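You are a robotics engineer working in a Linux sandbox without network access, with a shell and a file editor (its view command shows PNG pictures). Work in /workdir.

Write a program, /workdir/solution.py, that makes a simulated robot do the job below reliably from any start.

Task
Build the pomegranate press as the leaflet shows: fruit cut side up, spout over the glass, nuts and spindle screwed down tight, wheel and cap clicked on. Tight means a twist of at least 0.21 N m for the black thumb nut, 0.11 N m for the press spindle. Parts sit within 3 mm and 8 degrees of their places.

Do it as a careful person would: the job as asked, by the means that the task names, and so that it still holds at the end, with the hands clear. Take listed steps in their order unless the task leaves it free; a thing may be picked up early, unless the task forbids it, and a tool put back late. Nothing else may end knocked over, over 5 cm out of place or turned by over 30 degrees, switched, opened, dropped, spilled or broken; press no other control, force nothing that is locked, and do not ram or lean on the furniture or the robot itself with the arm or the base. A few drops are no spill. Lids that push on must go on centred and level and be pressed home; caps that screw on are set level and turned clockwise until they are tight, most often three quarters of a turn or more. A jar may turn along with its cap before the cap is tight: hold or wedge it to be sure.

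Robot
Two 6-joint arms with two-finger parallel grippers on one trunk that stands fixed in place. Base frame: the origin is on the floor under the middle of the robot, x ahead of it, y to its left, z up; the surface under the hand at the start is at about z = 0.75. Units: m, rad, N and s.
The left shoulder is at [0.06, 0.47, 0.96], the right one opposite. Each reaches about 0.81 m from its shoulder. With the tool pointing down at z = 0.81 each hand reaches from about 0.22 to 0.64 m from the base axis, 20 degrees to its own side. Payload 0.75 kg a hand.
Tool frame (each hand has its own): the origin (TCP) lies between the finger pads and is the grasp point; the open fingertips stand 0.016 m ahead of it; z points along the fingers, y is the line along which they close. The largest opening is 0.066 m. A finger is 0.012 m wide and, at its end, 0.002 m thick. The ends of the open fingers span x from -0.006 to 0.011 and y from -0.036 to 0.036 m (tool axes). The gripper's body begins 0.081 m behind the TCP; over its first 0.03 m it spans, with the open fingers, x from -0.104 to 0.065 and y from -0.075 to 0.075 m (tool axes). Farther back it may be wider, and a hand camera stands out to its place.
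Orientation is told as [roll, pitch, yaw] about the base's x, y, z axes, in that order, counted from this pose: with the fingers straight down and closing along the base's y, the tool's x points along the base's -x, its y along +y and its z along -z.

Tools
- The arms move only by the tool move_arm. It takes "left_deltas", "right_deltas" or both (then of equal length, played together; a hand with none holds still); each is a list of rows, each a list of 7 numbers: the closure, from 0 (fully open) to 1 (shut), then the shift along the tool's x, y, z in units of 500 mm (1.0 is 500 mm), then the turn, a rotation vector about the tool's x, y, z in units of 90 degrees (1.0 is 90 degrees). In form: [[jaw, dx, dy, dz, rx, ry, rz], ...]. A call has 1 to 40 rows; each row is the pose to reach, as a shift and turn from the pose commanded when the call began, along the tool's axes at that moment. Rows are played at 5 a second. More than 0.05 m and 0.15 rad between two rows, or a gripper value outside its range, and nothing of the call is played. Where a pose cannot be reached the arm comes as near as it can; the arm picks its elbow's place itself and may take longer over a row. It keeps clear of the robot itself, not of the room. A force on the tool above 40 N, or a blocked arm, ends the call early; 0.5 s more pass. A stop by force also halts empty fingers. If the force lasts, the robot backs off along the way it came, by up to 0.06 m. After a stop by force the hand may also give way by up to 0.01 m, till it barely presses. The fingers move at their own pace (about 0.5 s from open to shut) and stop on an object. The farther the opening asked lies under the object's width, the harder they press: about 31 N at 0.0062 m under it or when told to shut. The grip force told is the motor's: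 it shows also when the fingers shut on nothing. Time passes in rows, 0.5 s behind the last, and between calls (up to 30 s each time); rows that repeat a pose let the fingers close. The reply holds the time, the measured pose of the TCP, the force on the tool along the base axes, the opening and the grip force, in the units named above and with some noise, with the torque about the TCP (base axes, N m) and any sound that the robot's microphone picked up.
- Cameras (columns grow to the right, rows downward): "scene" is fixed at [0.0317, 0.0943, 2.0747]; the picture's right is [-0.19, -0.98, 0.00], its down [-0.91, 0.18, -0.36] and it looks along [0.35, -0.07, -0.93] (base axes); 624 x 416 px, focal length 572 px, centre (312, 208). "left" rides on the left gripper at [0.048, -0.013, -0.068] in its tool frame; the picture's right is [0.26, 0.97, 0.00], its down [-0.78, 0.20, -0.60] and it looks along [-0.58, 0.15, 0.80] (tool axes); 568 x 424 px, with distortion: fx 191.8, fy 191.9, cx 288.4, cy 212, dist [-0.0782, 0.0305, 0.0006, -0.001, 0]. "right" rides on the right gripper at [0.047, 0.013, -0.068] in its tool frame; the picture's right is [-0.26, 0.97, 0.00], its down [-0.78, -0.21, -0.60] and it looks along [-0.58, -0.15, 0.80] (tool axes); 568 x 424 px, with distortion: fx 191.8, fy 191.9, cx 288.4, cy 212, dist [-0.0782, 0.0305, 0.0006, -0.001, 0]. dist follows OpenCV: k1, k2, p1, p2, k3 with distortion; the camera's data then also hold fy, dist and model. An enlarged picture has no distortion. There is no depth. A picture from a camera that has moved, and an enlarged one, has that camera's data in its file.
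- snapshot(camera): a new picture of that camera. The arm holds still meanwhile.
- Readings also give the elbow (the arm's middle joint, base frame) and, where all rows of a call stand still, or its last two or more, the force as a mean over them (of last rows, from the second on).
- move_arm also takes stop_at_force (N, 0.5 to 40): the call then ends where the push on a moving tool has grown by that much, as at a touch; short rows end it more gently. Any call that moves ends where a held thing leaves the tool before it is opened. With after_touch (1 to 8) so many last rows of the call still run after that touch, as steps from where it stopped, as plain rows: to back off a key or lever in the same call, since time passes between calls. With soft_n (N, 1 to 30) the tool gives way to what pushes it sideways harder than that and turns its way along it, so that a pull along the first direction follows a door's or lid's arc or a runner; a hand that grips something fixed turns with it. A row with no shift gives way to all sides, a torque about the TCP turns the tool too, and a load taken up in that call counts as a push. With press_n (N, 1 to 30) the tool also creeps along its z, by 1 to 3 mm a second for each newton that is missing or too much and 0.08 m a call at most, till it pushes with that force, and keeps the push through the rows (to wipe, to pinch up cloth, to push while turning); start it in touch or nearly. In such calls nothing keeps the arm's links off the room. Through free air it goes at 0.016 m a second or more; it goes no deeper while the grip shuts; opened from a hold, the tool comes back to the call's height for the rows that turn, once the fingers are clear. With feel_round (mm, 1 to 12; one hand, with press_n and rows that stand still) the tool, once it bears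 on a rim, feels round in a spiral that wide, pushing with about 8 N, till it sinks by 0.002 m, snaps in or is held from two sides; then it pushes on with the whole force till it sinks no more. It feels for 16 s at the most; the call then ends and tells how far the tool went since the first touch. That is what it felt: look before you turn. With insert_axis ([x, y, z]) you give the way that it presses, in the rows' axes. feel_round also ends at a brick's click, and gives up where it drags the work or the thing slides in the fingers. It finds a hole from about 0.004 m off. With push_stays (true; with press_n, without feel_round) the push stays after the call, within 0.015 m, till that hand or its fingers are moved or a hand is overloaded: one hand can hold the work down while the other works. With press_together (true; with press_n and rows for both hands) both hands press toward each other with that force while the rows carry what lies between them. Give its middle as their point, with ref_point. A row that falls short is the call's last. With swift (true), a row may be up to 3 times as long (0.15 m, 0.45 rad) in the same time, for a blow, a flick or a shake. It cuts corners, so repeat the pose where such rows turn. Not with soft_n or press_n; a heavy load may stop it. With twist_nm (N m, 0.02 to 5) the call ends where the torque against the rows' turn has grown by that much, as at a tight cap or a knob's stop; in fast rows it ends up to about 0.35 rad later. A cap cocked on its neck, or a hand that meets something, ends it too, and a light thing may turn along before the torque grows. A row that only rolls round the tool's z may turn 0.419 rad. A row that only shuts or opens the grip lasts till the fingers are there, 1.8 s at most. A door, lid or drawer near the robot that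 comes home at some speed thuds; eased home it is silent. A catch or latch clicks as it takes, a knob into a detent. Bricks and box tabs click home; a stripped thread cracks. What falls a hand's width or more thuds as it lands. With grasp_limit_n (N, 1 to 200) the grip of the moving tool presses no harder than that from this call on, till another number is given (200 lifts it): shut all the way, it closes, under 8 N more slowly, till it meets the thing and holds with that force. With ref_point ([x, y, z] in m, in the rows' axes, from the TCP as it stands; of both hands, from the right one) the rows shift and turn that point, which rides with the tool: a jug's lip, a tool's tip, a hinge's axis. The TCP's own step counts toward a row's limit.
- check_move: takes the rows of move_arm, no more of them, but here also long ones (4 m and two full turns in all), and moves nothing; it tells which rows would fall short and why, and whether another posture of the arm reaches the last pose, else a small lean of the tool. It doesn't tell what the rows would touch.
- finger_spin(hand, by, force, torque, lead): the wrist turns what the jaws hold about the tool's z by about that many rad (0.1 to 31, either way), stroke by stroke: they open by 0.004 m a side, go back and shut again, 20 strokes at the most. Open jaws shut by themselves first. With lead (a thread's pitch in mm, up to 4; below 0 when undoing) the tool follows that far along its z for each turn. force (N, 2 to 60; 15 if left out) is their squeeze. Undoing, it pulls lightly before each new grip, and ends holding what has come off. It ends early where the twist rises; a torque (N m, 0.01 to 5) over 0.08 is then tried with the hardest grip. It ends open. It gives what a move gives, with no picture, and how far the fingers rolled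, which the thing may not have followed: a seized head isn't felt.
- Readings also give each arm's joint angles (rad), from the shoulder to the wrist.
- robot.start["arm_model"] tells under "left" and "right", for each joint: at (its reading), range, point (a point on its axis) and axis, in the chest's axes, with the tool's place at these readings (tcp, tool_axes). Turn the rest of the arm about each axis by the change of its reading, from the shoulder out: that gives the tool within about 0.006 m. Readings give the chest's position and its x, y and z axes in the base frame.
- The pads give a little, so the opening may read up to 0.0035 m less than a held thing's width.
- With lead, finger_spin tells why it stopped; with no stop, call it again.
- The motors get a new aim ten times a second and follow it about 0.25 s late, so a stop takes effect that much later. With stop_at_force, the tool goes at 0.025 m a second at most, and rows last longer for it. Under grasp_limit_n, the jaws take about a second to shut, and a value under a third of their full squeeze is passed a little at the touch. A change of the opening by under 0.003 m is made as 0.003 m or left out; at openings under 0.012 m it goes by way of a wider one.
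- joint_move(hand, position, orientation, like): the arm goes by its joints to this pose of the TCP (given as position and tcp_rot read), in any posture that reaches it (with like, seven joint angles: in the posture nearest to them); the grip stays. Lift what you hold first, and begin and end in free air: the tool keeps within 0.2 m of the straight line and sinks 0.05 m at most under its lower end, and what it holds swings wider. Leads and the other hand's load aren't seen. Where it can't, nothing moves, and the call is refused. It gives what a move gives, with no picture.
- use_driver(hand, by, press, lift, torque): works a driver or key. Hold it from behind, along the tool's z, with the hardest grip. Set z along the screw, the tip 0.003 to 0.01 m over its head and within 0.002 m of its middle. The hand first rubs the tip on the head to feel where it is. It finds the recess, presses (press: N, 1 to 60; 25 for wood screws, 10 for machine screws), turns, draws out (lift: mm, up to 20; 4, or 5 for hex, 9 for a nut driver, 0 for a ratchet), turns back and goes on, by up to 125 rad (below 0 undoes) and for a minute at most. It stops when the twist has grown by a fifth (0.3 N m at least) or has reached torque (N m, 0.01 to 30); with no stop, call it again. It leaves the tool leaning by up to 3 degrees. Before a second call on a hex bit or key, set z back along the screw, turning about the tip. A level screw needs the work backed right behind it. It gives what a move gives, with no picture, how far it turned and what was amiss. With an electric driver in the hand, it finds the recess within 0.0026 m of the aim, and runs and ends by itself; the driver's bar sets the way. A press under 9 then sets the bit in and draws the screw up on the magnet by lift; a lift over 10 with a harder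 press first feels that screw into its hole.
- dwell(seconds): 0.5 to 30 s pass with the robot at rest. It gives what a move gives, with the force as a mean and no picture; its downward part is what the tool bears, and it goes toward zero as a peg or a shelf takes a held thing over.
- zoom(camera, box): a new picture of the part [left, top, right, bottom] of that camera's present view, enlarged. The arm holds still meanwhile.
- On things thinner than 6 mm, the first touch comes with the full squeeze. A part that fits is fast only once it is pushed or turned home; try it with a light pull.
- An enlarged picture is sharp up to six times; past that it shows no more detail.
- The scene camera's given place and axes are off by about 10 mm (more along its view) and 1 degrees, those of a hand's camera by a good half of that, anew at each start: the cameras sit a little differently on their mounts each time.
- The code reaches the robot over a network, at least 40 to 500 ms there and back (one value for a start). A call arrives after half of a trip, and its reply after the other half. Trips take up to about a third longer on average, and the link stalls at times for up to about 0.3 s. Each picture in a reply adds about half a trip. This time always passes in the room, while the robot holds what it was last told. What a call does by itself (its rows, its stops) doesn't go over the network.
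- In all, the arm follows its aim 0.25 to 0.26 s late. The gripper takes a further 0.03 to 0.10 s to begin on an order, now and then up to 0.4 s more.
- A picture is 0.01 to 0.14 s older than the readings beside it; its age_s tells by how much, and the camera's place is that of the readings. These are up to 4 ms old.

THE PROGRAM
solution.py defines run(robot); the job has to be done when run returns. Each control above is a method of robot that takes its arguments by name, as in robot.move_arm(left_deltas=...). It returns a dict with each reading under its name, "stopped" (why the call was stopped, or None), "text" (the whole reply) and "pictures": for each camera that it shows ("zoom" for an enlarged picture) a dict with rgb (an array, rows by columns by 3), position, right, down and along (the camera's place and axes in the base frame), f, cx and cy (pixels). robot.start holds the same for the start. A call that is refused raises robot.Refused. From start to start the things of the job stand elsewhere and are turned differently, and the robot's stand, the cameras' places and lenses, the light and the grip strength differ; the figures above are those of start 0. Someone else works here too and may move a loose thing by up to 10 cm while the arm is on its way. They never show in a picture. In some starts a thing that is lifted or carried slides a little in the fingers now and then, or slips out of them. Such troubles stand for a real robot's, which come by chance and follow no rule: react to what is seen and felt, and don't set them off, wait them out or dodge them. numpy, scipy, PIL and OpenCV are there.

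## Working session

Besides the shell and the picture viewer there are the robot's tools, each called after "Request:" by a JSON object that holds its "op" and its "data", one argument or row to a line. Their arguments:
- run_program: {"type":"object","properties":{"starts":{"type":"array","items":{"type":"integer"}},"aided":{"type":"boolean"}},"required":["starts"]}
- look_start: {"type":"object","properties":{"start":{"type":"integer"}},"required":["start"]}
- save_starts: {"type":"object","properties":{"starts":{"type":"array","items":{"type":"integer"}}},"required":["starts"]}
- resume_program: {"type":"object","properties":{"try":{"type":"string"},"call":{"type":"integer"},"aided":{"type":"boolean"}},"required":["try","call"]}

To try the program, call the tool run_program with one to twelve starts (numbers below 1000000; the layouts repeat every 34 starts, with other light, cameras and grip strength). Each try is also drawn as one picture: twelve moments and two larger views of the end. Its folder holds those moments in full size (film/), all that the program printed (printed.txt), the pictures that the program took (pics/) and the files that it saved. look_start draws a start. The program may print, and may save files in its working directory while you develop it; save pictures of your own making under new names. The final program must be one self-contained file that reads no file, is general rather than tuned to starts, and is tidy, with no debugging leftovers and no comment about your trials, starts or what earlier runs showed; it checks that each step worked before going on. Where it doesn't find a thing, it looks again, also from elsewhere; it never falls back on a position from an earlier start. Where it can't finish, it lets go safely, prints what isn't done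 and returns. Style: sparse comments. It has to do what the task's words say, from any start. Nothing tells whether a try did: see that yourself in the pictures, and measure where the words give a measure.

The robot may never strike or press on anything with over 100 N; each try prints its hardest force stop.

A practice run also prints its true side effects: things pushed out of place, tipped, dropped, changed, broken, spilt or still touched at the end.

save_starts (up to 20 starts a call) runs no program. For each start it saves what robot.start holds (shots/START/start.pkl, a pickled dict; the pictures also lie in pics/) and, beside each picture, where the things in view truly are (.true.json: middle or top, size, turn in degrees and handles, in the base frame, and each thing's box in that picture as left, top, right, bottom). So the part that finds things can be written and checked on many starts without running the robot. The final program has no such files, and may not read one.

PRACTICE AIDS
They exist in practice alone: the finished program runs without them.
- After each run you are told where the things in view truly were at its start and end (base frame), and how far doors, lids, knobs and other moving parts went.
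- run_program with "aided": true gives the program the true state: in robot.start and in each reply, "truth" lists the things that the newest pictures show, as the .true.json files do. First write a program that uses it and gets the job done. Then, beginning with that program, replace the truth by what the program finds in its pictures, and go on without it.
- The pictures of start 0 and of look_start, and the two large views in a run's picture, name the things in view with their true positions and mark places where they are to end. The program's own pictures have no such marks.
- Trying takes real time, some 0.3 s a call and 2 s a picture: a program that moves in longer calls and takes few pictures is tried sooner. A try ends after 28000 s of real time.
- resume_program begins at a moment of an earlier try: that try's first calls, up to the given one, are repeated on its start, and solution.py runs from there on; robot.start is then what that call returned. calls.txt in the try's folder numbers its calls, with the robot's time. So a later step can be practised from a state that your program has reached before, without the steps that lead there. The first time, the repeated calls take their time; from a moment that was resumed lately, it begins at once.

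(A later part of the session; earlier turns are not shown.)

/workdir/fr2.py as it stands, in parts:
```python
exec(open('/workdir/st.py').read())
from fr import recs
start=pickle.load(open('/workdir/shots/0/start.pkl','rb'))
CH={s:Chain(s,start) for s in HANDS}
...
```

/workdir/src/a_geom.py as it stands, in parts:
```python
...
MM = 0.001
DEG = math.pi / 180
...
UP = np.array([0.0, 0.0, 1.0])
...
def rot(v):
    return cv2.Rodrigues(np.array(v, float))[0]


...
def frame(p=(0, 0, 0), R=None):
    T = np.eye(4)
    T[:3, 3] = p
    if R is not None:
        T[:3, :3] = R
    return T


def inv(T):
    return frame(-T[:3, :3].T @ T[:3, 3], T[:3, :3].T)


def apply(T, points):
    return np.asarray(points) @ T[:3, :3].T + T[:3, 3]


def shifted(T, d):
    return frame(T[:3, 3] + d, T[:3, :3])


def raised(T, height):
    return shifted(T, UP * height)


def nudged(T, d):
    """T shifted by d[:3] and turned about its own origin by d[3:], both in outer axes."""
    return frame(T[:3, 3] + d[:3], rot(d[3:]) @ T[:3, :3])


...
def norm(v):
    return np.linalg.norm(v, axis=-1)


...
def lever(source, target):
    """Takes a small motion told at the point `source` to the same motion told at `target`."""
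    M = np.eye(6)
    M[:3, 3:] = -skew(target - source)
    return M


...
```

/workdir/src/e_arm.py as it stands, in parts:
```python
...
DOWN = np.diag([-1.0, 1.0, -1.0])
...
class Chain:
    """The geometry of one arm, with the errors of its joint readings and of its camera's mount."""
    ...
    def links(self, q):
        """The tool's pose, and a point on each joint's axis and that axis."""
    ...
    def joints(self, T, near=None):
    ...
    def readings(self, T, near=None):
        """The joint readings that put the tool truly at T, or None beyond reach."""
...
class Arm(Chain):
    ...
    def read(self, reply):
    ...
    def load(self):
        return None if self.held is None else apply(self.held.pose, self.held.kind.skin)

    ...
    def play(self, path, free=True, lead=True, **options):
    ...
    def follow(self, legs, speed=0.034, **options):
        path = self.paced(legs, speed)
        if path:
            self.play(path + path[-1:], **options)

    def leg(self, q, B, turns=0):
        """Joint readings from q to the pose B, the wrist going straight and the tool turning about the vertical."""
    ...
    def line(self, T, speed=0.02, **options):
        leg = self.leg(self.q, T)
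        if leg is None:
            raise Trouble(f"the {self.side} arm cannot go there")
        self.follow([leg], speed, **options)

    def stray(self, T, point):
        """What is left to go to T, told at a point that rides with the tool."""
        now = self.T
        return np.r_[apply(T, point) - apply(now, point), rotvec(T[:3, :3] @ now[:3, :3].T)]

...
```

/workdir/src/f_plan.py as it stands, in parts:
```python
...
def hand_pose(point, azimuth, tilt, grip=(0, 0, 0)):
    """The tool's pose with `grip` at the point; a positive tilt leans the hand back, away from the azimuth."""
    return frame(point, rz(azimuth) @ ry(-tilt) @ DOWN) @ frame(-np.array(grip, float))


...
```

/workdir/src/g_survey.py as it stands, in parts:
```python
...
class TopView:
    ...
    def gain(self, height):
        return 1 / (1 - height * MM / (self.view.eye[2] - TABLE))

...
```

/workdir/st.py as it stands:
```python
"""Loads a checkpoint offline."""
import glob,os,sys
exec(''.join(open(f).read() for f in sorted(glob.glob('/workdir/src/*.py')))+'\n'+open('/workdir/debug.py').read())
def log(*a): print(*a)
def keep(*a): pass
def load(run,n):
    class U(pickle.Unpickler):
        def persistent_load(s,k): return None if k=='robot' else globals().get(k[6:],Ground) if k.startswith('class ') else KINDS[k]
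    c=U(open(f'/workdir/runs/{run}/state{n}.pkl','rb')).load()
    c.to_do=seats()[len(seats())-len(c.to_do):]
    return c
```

View /tmp/m.png

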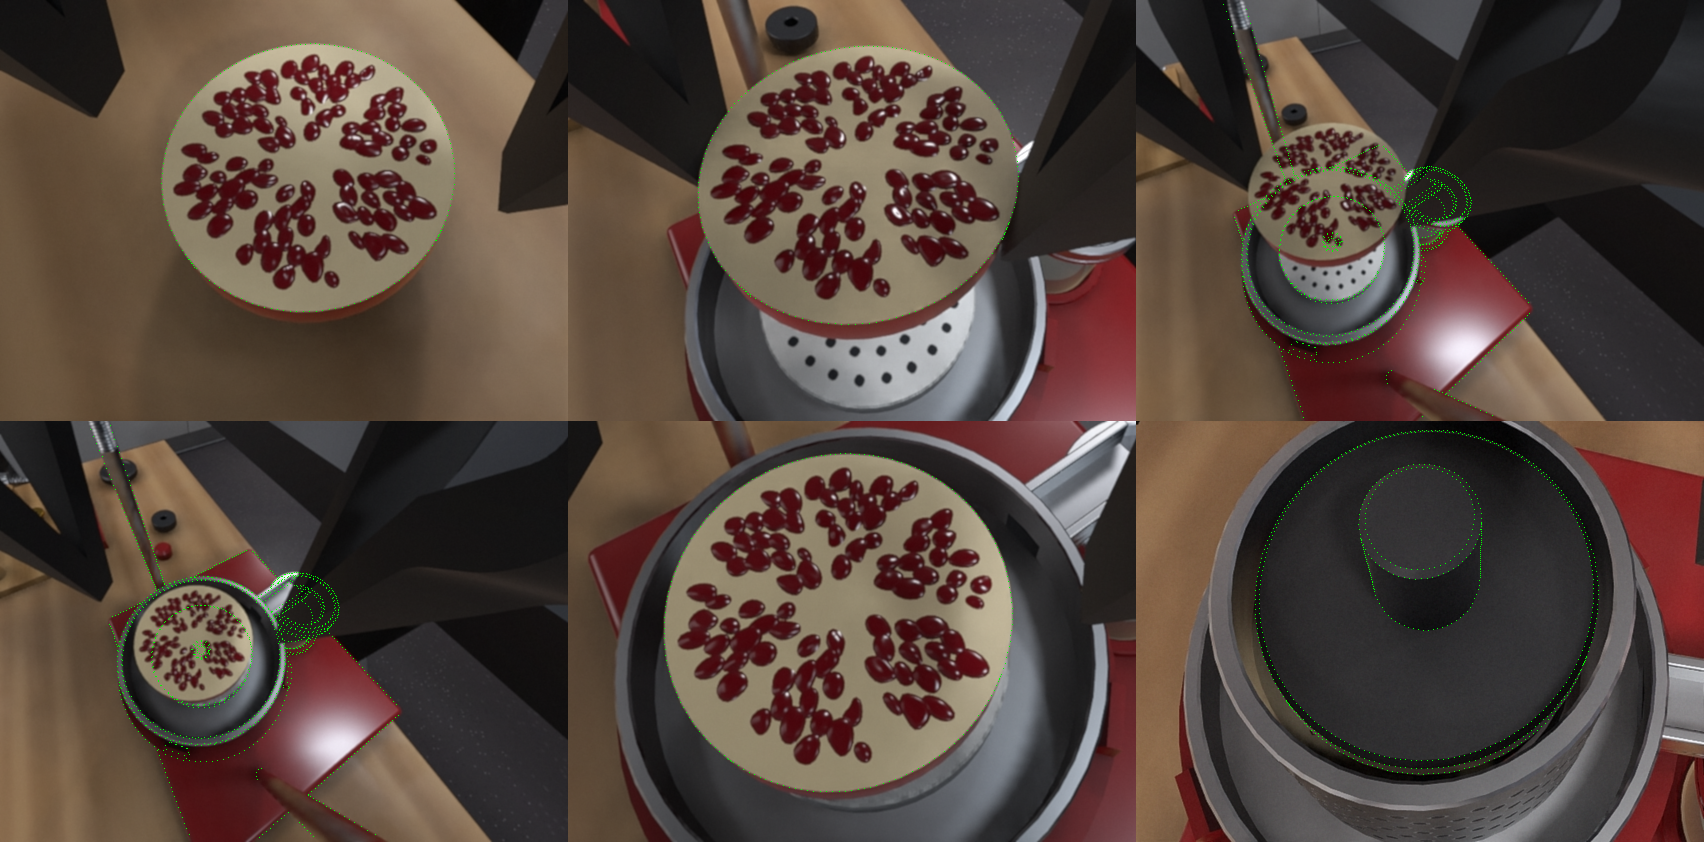

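```bash
cd /workdir && python -c "
import json,glob
t=json.load(open(glob.glob('shots/0/pics/*scene.true.json')[0]))
t=t['things'] if isinstance(t,dict) else t
for x in t: print({k:v for k,v in x.items() if k!='box'})
" | cut -c1-200; grep -h 'sight fruit' runs/031*/log.txt | awk 'NR<=24' | cut -c14-90; echo; grep -A100 'plan fruit' runs/031_start10/log.txt | grep -v '\[k' | grep -v '^    [lr]' | head -24 | cut -c1-150;  grep -A100 'plan fruit' runs/031_start5/log.txt | grep -v '\[k' | head -28 | cut -c1-220
```

```text
{'name': 'red press base', 'centre': [0.505, 0.005, 0.846], 'size': [0.19, 0.169, 0.192], 'yaw': -95.0, 'tilt': 0, 'foot_top_z': [0.75, 0.942]}
{'name': 'small juice glass', 'centre': [0.382, 0.265, 0.771], 'size': [0.041, 0.041, 0.042], 'yaw': 33.0, 'tilt': 0, 'foot_top_z': [0.75, 0.792]}
{'name': 'small steel strainer', 'centre': [0.345, -0.037, 0.761], 'size': [0.049, 0.049, 0.022], 'yaw': 24.0, 'tilt': 0, 'foot_top_z': [0.75, 0.772]}
{'name': 'steel juice pan', 'centre': [0.503, 0.194, 0.76], 'size': [0.092, 0.126, 0.02], 'yaw': -165.0, 'tilt': 0, 'foot_top_z': [0.75, 0.77]}
{'name': 'white drain disc', 'centre': [0.73, 0.274, 0.754], 'size': [0.058, 0.058, 0.009], 'yaw': 107.0, 'tilt': 0, 'foot_top_z': [0.75, 0.759]}
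{'name': 'pomegranate half', 'centre': [0.371, 0.162, 0.763], 'size': [0.056, 0.056, 0.027], 'yaw': 133.0, 'tilt': 0, 'foot_top_z': [0.75, 0.777]}
{'name': 'perforated press basket', 'centre': [0.358, 0.353, 0.775], 'size': [0.068, 0.068, 0.05], 'yaw': -76.0, 'tilt': 0, 'foot_top_z': [0.75, 0.8]}
{'name': 'black press plate', 'centre': [0.496, 0.364, 0.765], 'size': [0.058, 0.058, 0.03], 'yaw': 66.0, 'tilt': 0, 'foot_top_z': [0.75, 0.78]}
{'name': 'red crossbar', 'centre': [0.399, -0.231, 0.763], 'size': [0.176, 0.028, 0.026], 'yaw': -78.0, 'tilt': 0, 'foot_top_z': [0.75, 0.776]}
{'name': 'press column', 'centre': [0.527, -0.154, 0.83], 'size': [0.019, 0.019, 0.14], 'yaw': -89.0, 'tilt': 0, 'foot_top_z': [0.76, 0.9]}
{'name': 'brass washer', 'centre': [0.474, -0.17, 0.77], 'size': [0.024, 0.024, 0.004], 'yaw': -89.0, 'tilt': 0, 'foot_top_z': [0.768, 0.772]}
{'name': 'press column', 'centre': [0.528, -0.209, 0.83], 'size': [0.019, 0.019, 0.14], 'yaw': -89.0, 'tilt': 0, 'foot_top_z': [0.76, 0.9]}
{'name': 'brass washer', 'centre': [0.475, -0.23, 0.77], 'size': [0.024, 0.024, 0.004], 'yaw': -89.0, 'tilt': 0, 'foot_top_z': [0.768, 0.772]}
{'name': 'black thumb nut', 'centre': [0.609, -0.141, 0.758], 'size': [0.032, 0.032, 0.016], 'yaw': -152.0, 'tilt': 0, 'foot_top_z': [0.75, 0.766]}
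{'name': 'black thumb nut', 'centre': [0.312, -0.152, 0.758], 'size': [0.032, 0.032, 0.016], 'yaw': 76.0, 'tilt': 0, 'foot_top_z': [0.75, 0.766]}
{'name': 'press spindle', 'centre': [0.618, -0.278, 0.762], 'size': [0.026, 0.026, 0.065], 'yaw': 153.0, 'tilt': 79, 'foot_top_z': [0.743, 0.78]}
 score 0.98 n 113 surprise 1.5 [0.1 0.8 1.7 0.  0.1 0. ]
 score 0.88 n 95 surprise 10.8 [ 0.4  1.8 -1.7  4.8 -2.5 -1.1]
 score 0.93 n 133 surprise 1.0 [-1.7  0.5  0.7  0.1  0.8 -0. ]
 score 0.98 n 129 surprise 0.4 [-0.8  0.4  0.9  0.   0.  -0. ]
 score 0.83 n 100 surprise 7.3 [ 0.4  1.6 -2.2  4.4 -1.8 -0.8]
 score 0.83 n 103 surprise 14.4 [ 1.5  1.   1.8  3.7 -3.7 -1.5]
 score 0.85 n 102 surprise 0.4 [ 0.2  0.   0.1  0.1 -0.7 -0.3]
 score 0.86 n 101 surprise 0.0 [-0.  -0.1  0.  -0.3  0.1  0.1]
 score 0.98 n 125 surprise 1.8 [-2.   0.2  1.9  0.   0.  -0. ]
 score 0.83 n 98 surprise 14.5 [ 1.   1.2 -1.5  3.  -4.2 -1.4]
 score 0.95 n 138 surprise 0.4 [-0.2 -0.9  0.7  0.   0.3 -0. ]
 score 0.96 n 127 surprise 1.4 [-0.8 -0.2  1.7  0.   0.   0. ]
 score 0.85 n 111 surprise 7.2 [-1.2 -2.1 -2.8 -1.9  2.4 -0.2]
 score 0.96 n 145 surprise 3.5 [3.2 1.4 1.2 0.1 0.2 0. ]
 score 0.98 n 135 surprise 0.7 [-1.1  0.6  1.1  0.1  0.  -0. ]
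 score 0.86 n 113 surprise 5.9 [ 1.8 -1.4 -2.4 -2.8 -1.8 -0.1]
 score 0.98 n 146 surprise 1.6 [-1.3  1.5  1.5  0.2  0.  -0. ]
 score 0.99 n 118 surprise 1.7 [-2.2 -1.1  1.8 -0.1  0.   0. ]
 score 0.85 n 95 surprise 6.4 [ 0.8  2.3 -2.5  3.6 -2.2 -0.5]
 score 0.98 n 139 surprise 0.8 [ 0.5 -0.7  1.5 -0.   0.3 -0. ]
 score 0.98 n 116 surprise 1.9 [-2.3  0.6  1.8 -0.   0.1  0. ]
 score 0.96 n 128 surprise 0.4 [-0.7  0.4  0.4  0.1  0.1 -0. ]
 score 0.94 n 110 surprise 10.5 [ 0.1 -1.4 -0.6 -3.2  1.9 -1. ]
 score 0.98 n 148 surprise 1.2 [-0.1  1.1  1.9  0.2 -0.1 -0. ]

plan fruit [(np.float64(0.8), True)]
pick fruit left az 30 tilt -12 1
  sight fruit score 0.98 n 129 surprise 0.4 [-0.8  0.4  0.9  0.   0.  -0. ]
settle 1 [ 0.5  0.2  0.7 -0.2 -0.3  0.1]
settle 2 [ 0.9 -0.5 -0.2 -0.3 -0.5 -0.3]
  sight fruit score 0.83 n 100 surprise 7.3 [ 0.4  1.6 -2.2  4.4 -1.8 -0.8]
  sight press score 0.47 n 1381 surprise 3.7 [-0.3  0.7 -0.1 -0.4  0.5  0.2]
settle 7 [-0.4 -0.3  0.9 -0.1  0.   0.2]
  sink [-0.7 -1.2  2.5 -0.2 -0.  -0. ]
  sight fruit score 0.83 n 103 surprise 14.4 [ 1.5  1.   1.8  3.7 -3.7 -1.5]
  sight press score 0.50 n 1273 surprise 3.2 [ 0.2 -0.5  0.3 -0.6  0.2 -0.2]
settle 7 [-2.8  1.6 -5.1  1.1  1.1  0.4]
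  sink [ 1.6 -1.1  9.1 -0.7 -0.6 -0.4]
  sight fruit score 0.85 n 102 surprise 0.4 [ 0.2  0.   0.1  0.1 -0.7 -0.3]
  sight press score 0.54 n 1575 surprise 3.2 [-0.2  0.4  0.1 -0.4  0.5  0.1]
settle 7 [-0.4 -1.1 -3.7 -0.2 -0.3 -1.3]
  sink [ 2.  -1.   8.8 -0.6 -0.1  1.2]
  sight fruit score 0.86 n 101 surprise 0.0 [-0.  -0.1  0.  -0.3  0.1  0.1]
  sight press score 0.51 n 1616 surprise 5.3 [-0.1  0.3 -0.3 -0.4  0.8  0.1]
settle 7 [-2.1  0.  -4.4  0.5 -0.  -0.8]
  sink [ 2.9 -0.8  9.  -0.7 -0.2  0.9]
TROUBLE the fruit does not go into its place
ENDED ['let_go'] Trouble('holding') 1868
plan fruit [(np.float64(0.6), True)]
pick fruit left az 60 tilt -12 1
    left [324.  415.3 855.3] w 66.0 F [-4.7  1.5  0.5] 
    left [365.2 360.2 815.7] w 66.0 F [-4.6  1.5  1.8] 
  sight fruit score 0.98 n 116 surprise 1.9 [-2.3  0.6  1.8 -0.   0.1  0. ]
    left [365.3 359.9 815.7] w 66.0 F [-3.1  1.5  2.3] 
    left [364.6 361.9 799.8] w 66.0 F [ 0.9 -0.4  3.2] 
    left [360.2 364.7 798.3] w 66.0 F [ 3.4 -1.5 -3.9] 
settle 1 [ 0.1 -0.5  1.5  0.1  0.1 -0. ]
    left [359.5 365.2 783.9] w 66.0 F [-0.6  0.5  2.4] 
    left [360.7 363.6 784.1] w 66.0 F [-5.   1.5  1.3] 
settle 1 [-0.4  0.6 -0.5  0.1 -0.1 -0.1]
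    left [360.5 363.2 784. ] w 53.4 F [-4.7  0.9 -0.2] 
    left [360.2 364.  796.1] w 53.4 F [ 1.5  0.4 -3.5] 
    left [362.4 129.3 999.2] w 53.4 F [-5.1  5.  -2.4] 
    left [374.  -30.4 999.1] w 53.4 F [-2.4  3.6 -0.4] left hand out of reach, approached as far as the arm can: row 9 (row 9: the arm is stretched; short by 0.004 m and 0.0 rad)
TROUBLE the left arm has fallen short of its way
ENDED ['let_go'] Trouble('holding') 1868
```

```bash
cd /workdir && export OMP_NUM_THREADS=1 OPENBLAS_NUM_THREADS=1 && cat > fr4.py <<'E'
# identify the true bands from the batch with a forward model: predicts each small call's joint result
exec(open('/workdir/st.py').read())
D=pickle.load(open('fr.pkl','rb'))
start=pickle.load(open('/workdir/shots/0/start.pkl','rb'))
for j in range(6):
    out=[]
    for key,d in D.items():
        up=[(r['c'][j]-r['q'][j])*1e3 for r in d if r['ok'] and r['free'] and r['q'][2]>0.9 and r['q'][j]-r['q0'][j]>0.012]
        dn=[(r['c'][j]-r['q'][j])*1e3 for r in d if r['ok'] and r['free'] and r['q'][2]>0.9 and r['q'][j]-r['q0'][j]<-0.012]
        if len(up)>8 and len(dn)>8: out.append((np.median(up),np.median(dn),np.subtract(*np.percentile(up,[75,25]))/1.35))
    out=np.array(out); print(j,'half',(out[:,0]-out[:,1])/2,'\n  mid',(out[:,0]+out[:,1])/2,'\n  sd',out[:,2])
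E
python fr4.py
```

```text
0 half [-12.8  -0.8  -8.1  -5.1  -8.2  -5.7  -5.5  -2.7  -4.6  -6.4  -1.2  -7.4  -4.2  -7.   -2.5  -9.4  -6.3  -2.   -2.7] 
  mid [15.   2.1  9.2  8.6 11.3  8.3  8.2  2.8  5.9  7.6  4.2  9.1  8.  10.1  4.1 11.8  7.1  7.   3.9] 
  sd [4.9 2.3 2.3 2.1 2.  2.2 3.6 2.3 2.8 3.8 2.  2.1 3.7 2.7 1.8 3.  3.6 2.2 2.3]
1 half [ 7.8 10.2 11.  10.2 10.8 11.9 10.  10.1 10.3  9.6 10.3  8.9  9.8 10.8 11.1  8.8  9.9  9.7  8.1  8.6] 
  mid [-1.  -5.1 -2.8 -3.5 -4.2 -5.  -1.5 -3.2 -5.8 -2.8 -2.3 -5.8 -5.7 -7.2 -2.1 -4.9  0.4 -5.6 -1.5 -2.9] 
  sd [5.5 7.1 4.9 3.5 4.9 4.2 4.3 4.2 4.2 1.9 3.9 3.7 5.2 4.5 5.2 3.6 4.5 4.  3.6 4.2]
2 half [6.6 6.4 6.5 4.3 4.3 5.  5.7 4.4 5.9 8.6 6.9 5.1 7.4 7.  6.8 5.9 6.5 7.3 6.9 5.3] 
  mid [-5.7 -3.4  0.2 -5.8 -2.2 -4.8 -4.7 -0.5 -0.4 -2.4 -1.4 -1.9  3.5  1.6 -3.8 -2.4 -4.1 -1.7 -5.9 -1.1] 
  sd [ 8.3  6.4  8.8  9.5  8.1  7.2 11.4  5.3  8.3  8.4  8.2  4.7 13.  15.6  9.3 10.1  9.5 11.5  7.2 10.7]
3 half [ 5.4  2.3  5.   1.6 -0.9  1.2  0.3  1.9  1.4  2.8  3.   0.7  6.2  3.6  2.1  2.5  3.3  1.8  1.1] 
  mid [-13.1   0.6  -6.4  -5.7 -14.5  -6.7  -9.6  -2.  -10.   -9.2  -5.2 -16.6  -6.5 -14.4   1.6 -14.  -13.6  -9.2  -8.1] 
  sd [ 9.7  9.7 15.4  9.9 11.3  5.8  8.1  4.7 11.2 11.2  9.4  9.7  5.9 11.1  6.7  8.3 11.   3.9  8.7]
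4 half [2.  4.4 2.6 3.8 3.  2.3 3.1 0.5 3.3 2.9 2.3 3.4 2.2 5.5 2.9 2.3 1.6 1.3 0.8 0.9] 
  mid [ 0.2  0.1 -1.6 -1.7 -0.2  1.4  0.2 -2.6 -0.3 -3.4 -0.1 -2.7 -1.8 -1.1  2.  -1.7  0.1 -1.2  1.3 -0.7] 
  sd [6.2 7.7 5.9 7.3 5.5 4.3 4.5 6.1 5.2 4.8 5.8 3.2 5.3 7.2 5.5 5.6 5.6 7.4 3.4 4.4]
5 half [-5.1  1.7  0.2  1.7  4.   3.6 -1.1  3.8  0.   1.   0.1  4.6 -1.  -0.   0.9  1.7  0.3  0.7  2.   1.6] 
  mid [10.5  1.6  1.7  2.4  6.4  2.7  5.5 -0.8  6.4  6.6  5.1  2.3  7.8 -0.7  7.9  0.   8.7  6.   6.2  3.1] 
  sd [ 7.4  8.4  8.4  8.8 10.6  9.3  6.  13.7  7.7  5.5  8.7  6.6  8.3 13.2  8.1  6.2 12.1 10.4  4.5  9.6]
```

```bash
cd /workdir && export OMP_NUM_THREADS=1 OPENBLAS_NUM_THREADS=1 && cat > servo.py <<'E'
exec(open('/workdir/st.py').read())
def log(*a): pass
def record(*a): pass
start=pickle.load(open('/workdir/shots/0/start.pkl','rb'))
rng=np.random.default_rng(0)
class Fake:
    def __init__(s): s.start=start; s.ch=Chain('right',start); s.n=0
    def reset(s,q):
        s.band=rng.uniform([1,9,3.5,.5,1,.5],[2.5,15,6.5,2.6,3,2.5])*1e-3; s.q=q.copy(); s.cmd=s.ch.links(q+rng.uniform(-1,1,6)*s.band)[0]; s.n=0
    def move_arm(s,right_deltas,**o):
        s.n+=1; e=np.r_[rng.normal(0,.5e-3,3),rng.normal(0,2.5e-3,3)]
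        for r in right_deltas:
            T=s.cmd@frame(np.array(r[1:4])*.5,rot(np.array(r[4:])*math.pi/2)); c=s.ch.joints(nudged(T,e),s.q)
            if c is not None: s.q=np.clip(s.q,c-s.band,c+s.band)
        s.cmd=T; P=s.ch.links(s.q)[0]
        return {'right_position':P[:3,3],'right_tcp_rot':Rotation.from_matrix(P[:3,:3]@DOWN).as_euler('xyz'),'right_joint angles':np.insert(s.q,2,0),'right_grip_width':.02,'right_contact_force':[0,0,0],'stopped':None,'text':''}
class A2(Arm):
    G=1.0; gain=1.0; within=.4; tries=8; centre=False; slack=1.0; two=False
    def took(s,reply,aim=None,free=True):
        q0=s.q; s.read(reply); lag=aim-s.q
        if free:
            want=np.clip(lag,-DEAD_BAND,DEAD_BAND)
            g=1 if np.abs(s.q-q0).max()>0.05 else s.G
            lag=lag+g*(want-lag)
        s.lag=lag
    def settle(self,T,point,rise=0):
        for step in range(self.tries):
            gap=self.stray(T,point); sl=self.slack*MM
            if norm(gap[:2])<self.within*MM and abs(gap[2])<sl and norm(gap[3:])<0.8*DEG: break
            if gap[2]<-sl: gap[2]=min(gap[2]+max(0.0,rise-(step+1)*2*MM),0)
            elif gap[2]<sl: gap[2]=-0.3*MM
            gap[3:]*=0.6; gap[:2]*=self.gain
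            now=self.T; q=self.readings(nudged(now,lever(apply(now,point),now[:3,3])@gap),self.q)
            if q is None: break
            self.play([q,q])
F=Fake(); arm=A2(F,'right')
def trial(T,point):
    global DEAD_BAND
    q0=arm.readings(shifted(T,(*rng.uniform(-.03,.0,2),.02))); F.reset(q0); arm.q=q0; arm.lag=np.zeros(6)
    arm.line(raised(T,6*MM),0.012); arm.settle(raised(T,1.5*MM),point,6*MM); a=arm.stray(raised(T,1.5*MM),point); n=F.n
    arm.follow([arm.leg(arm.q,raised(T,-7*MM))],0.003,free=False); b=arm.stray(raised(T,-7*MM),point)
    return norm(a[:2])/MM,abs(a[2])/MM,norm(b[:2])/MM,abs(b[2])/MM,n
cases=[(hand_pose((.38,-.05,.86),.9,-.2),(0,0,.02)),(hand_pose((.37,.08,1.05),1.05,.72),None),(hand_pose((.37,-.05,.96),.9,0),(0,0,.015))]
cases=[(T,np.array(p) if p else apply(inv(T),T[:3,3]-UP*.125)) for T,p in cases]
print([arm.readings(T).round(2).tolist() for T,_ in cases])
np.set_printoptions(precision=2)
for name,band,kw in [('old',[2,10,7,2,2.5,1.5],{}),('under',[1.5,10,4,1,1.5,1],{}),('under g.5',[1.5,10,4,1,1.5,1],dict(G=.5)),('under g.5 gain.6',[1.5,10,4,1,1.5,1],dict(G=.5,gain=.6)),
    ('g.5 w.7 t4',[1.5,10,4,1,1.5,1],dict(G=.5,within=.7,tries=4,slack=1.5)),('mid g.5 w.7 t4',[1.7,12,4.5,1.5,2,1.5],dict(G=.5,within=.7,tries=4,slack=1.5)),('mid g1 w.7 t4',[1.7,12,4.5,1.5,2,1.5],dict(G=1,within=.7,tries=4,slack=1.5)),('mid none',[1.7,12,4.5,1.5,2,1.5],dict(tries=0))]:
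    DEAD_BAND=np.array(band)*1e-3; arm.__dict__.update(dict(G=1.0,gain=1.0,within=.4,tries=8,slack=1.0)); arm.__dict__.update(kw)
    print(f'{name:18s}',*[np.sqrt((np.array([trial(*c) for _ in range(120)])**2).mean(0)) for c in cases])
E
time python servo.py
```

```text
[[0.92, 0.89, 0.84, 0.0, 1.62, 0.02], [1.06, 0.51, 1.04, -0.01, 0.88, 0.01], [0.93, 0.62, 1.0, 0.0, 1.54, 0.03]]
old                [1.   1.77 1.22 2.05 7.97] [1.28 1.9  1.6  2.17 8.35] [0.87 1.68 1.06 1.94 7.76]
under              [0.99 1.45 1.21 1.66 8.06] [1.22 1.42 1.44 1.93 8.16] [0.72 1.28 1.15 1.91 7.48]
under g.5          [0.74 1.31 0.91 1.64 7.69] [0.95 1.49 1.14 1.56 8.14] [0.59 1.11 0.86 1.55 7.68]
under g.5 gain.6   [0.76 1.34 1.   1.76 8.08] [0.97 1.27 1.08 2.05 8.24] [0.62 1.   0.91 1.62 7.53]
g.5 w.7 t4         [0.83 1.45 1.14 1.47 4.35] [1.12 1.56 1.14 2.35 4.4 ] [0.72 1.42 0.92 2.15 4.27]
mid g.5 w.7 t4     [0.76 1.33 0.92 1.62 4.37] [0.96 1.66 1.16 2.01 4.49] [0.67 1.25 0.89 1.68 4.22]
mid g1 w.7 t4      [0.92 1.52 1.21 1.92 4.48] [1.3  1.74 1.4  1.84 4.56] [0.8  1.48 1.04 1.75 4.31]
mid none           [1.58 5.81 1.31 1.71 1.  ] [1.56 6.49 1.73 2.77 1.  ] [1.22 5.87 1.35 1.96 1.  ]
real	0m21.412s
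user	0m21.393s
sys	0m0.016s
```

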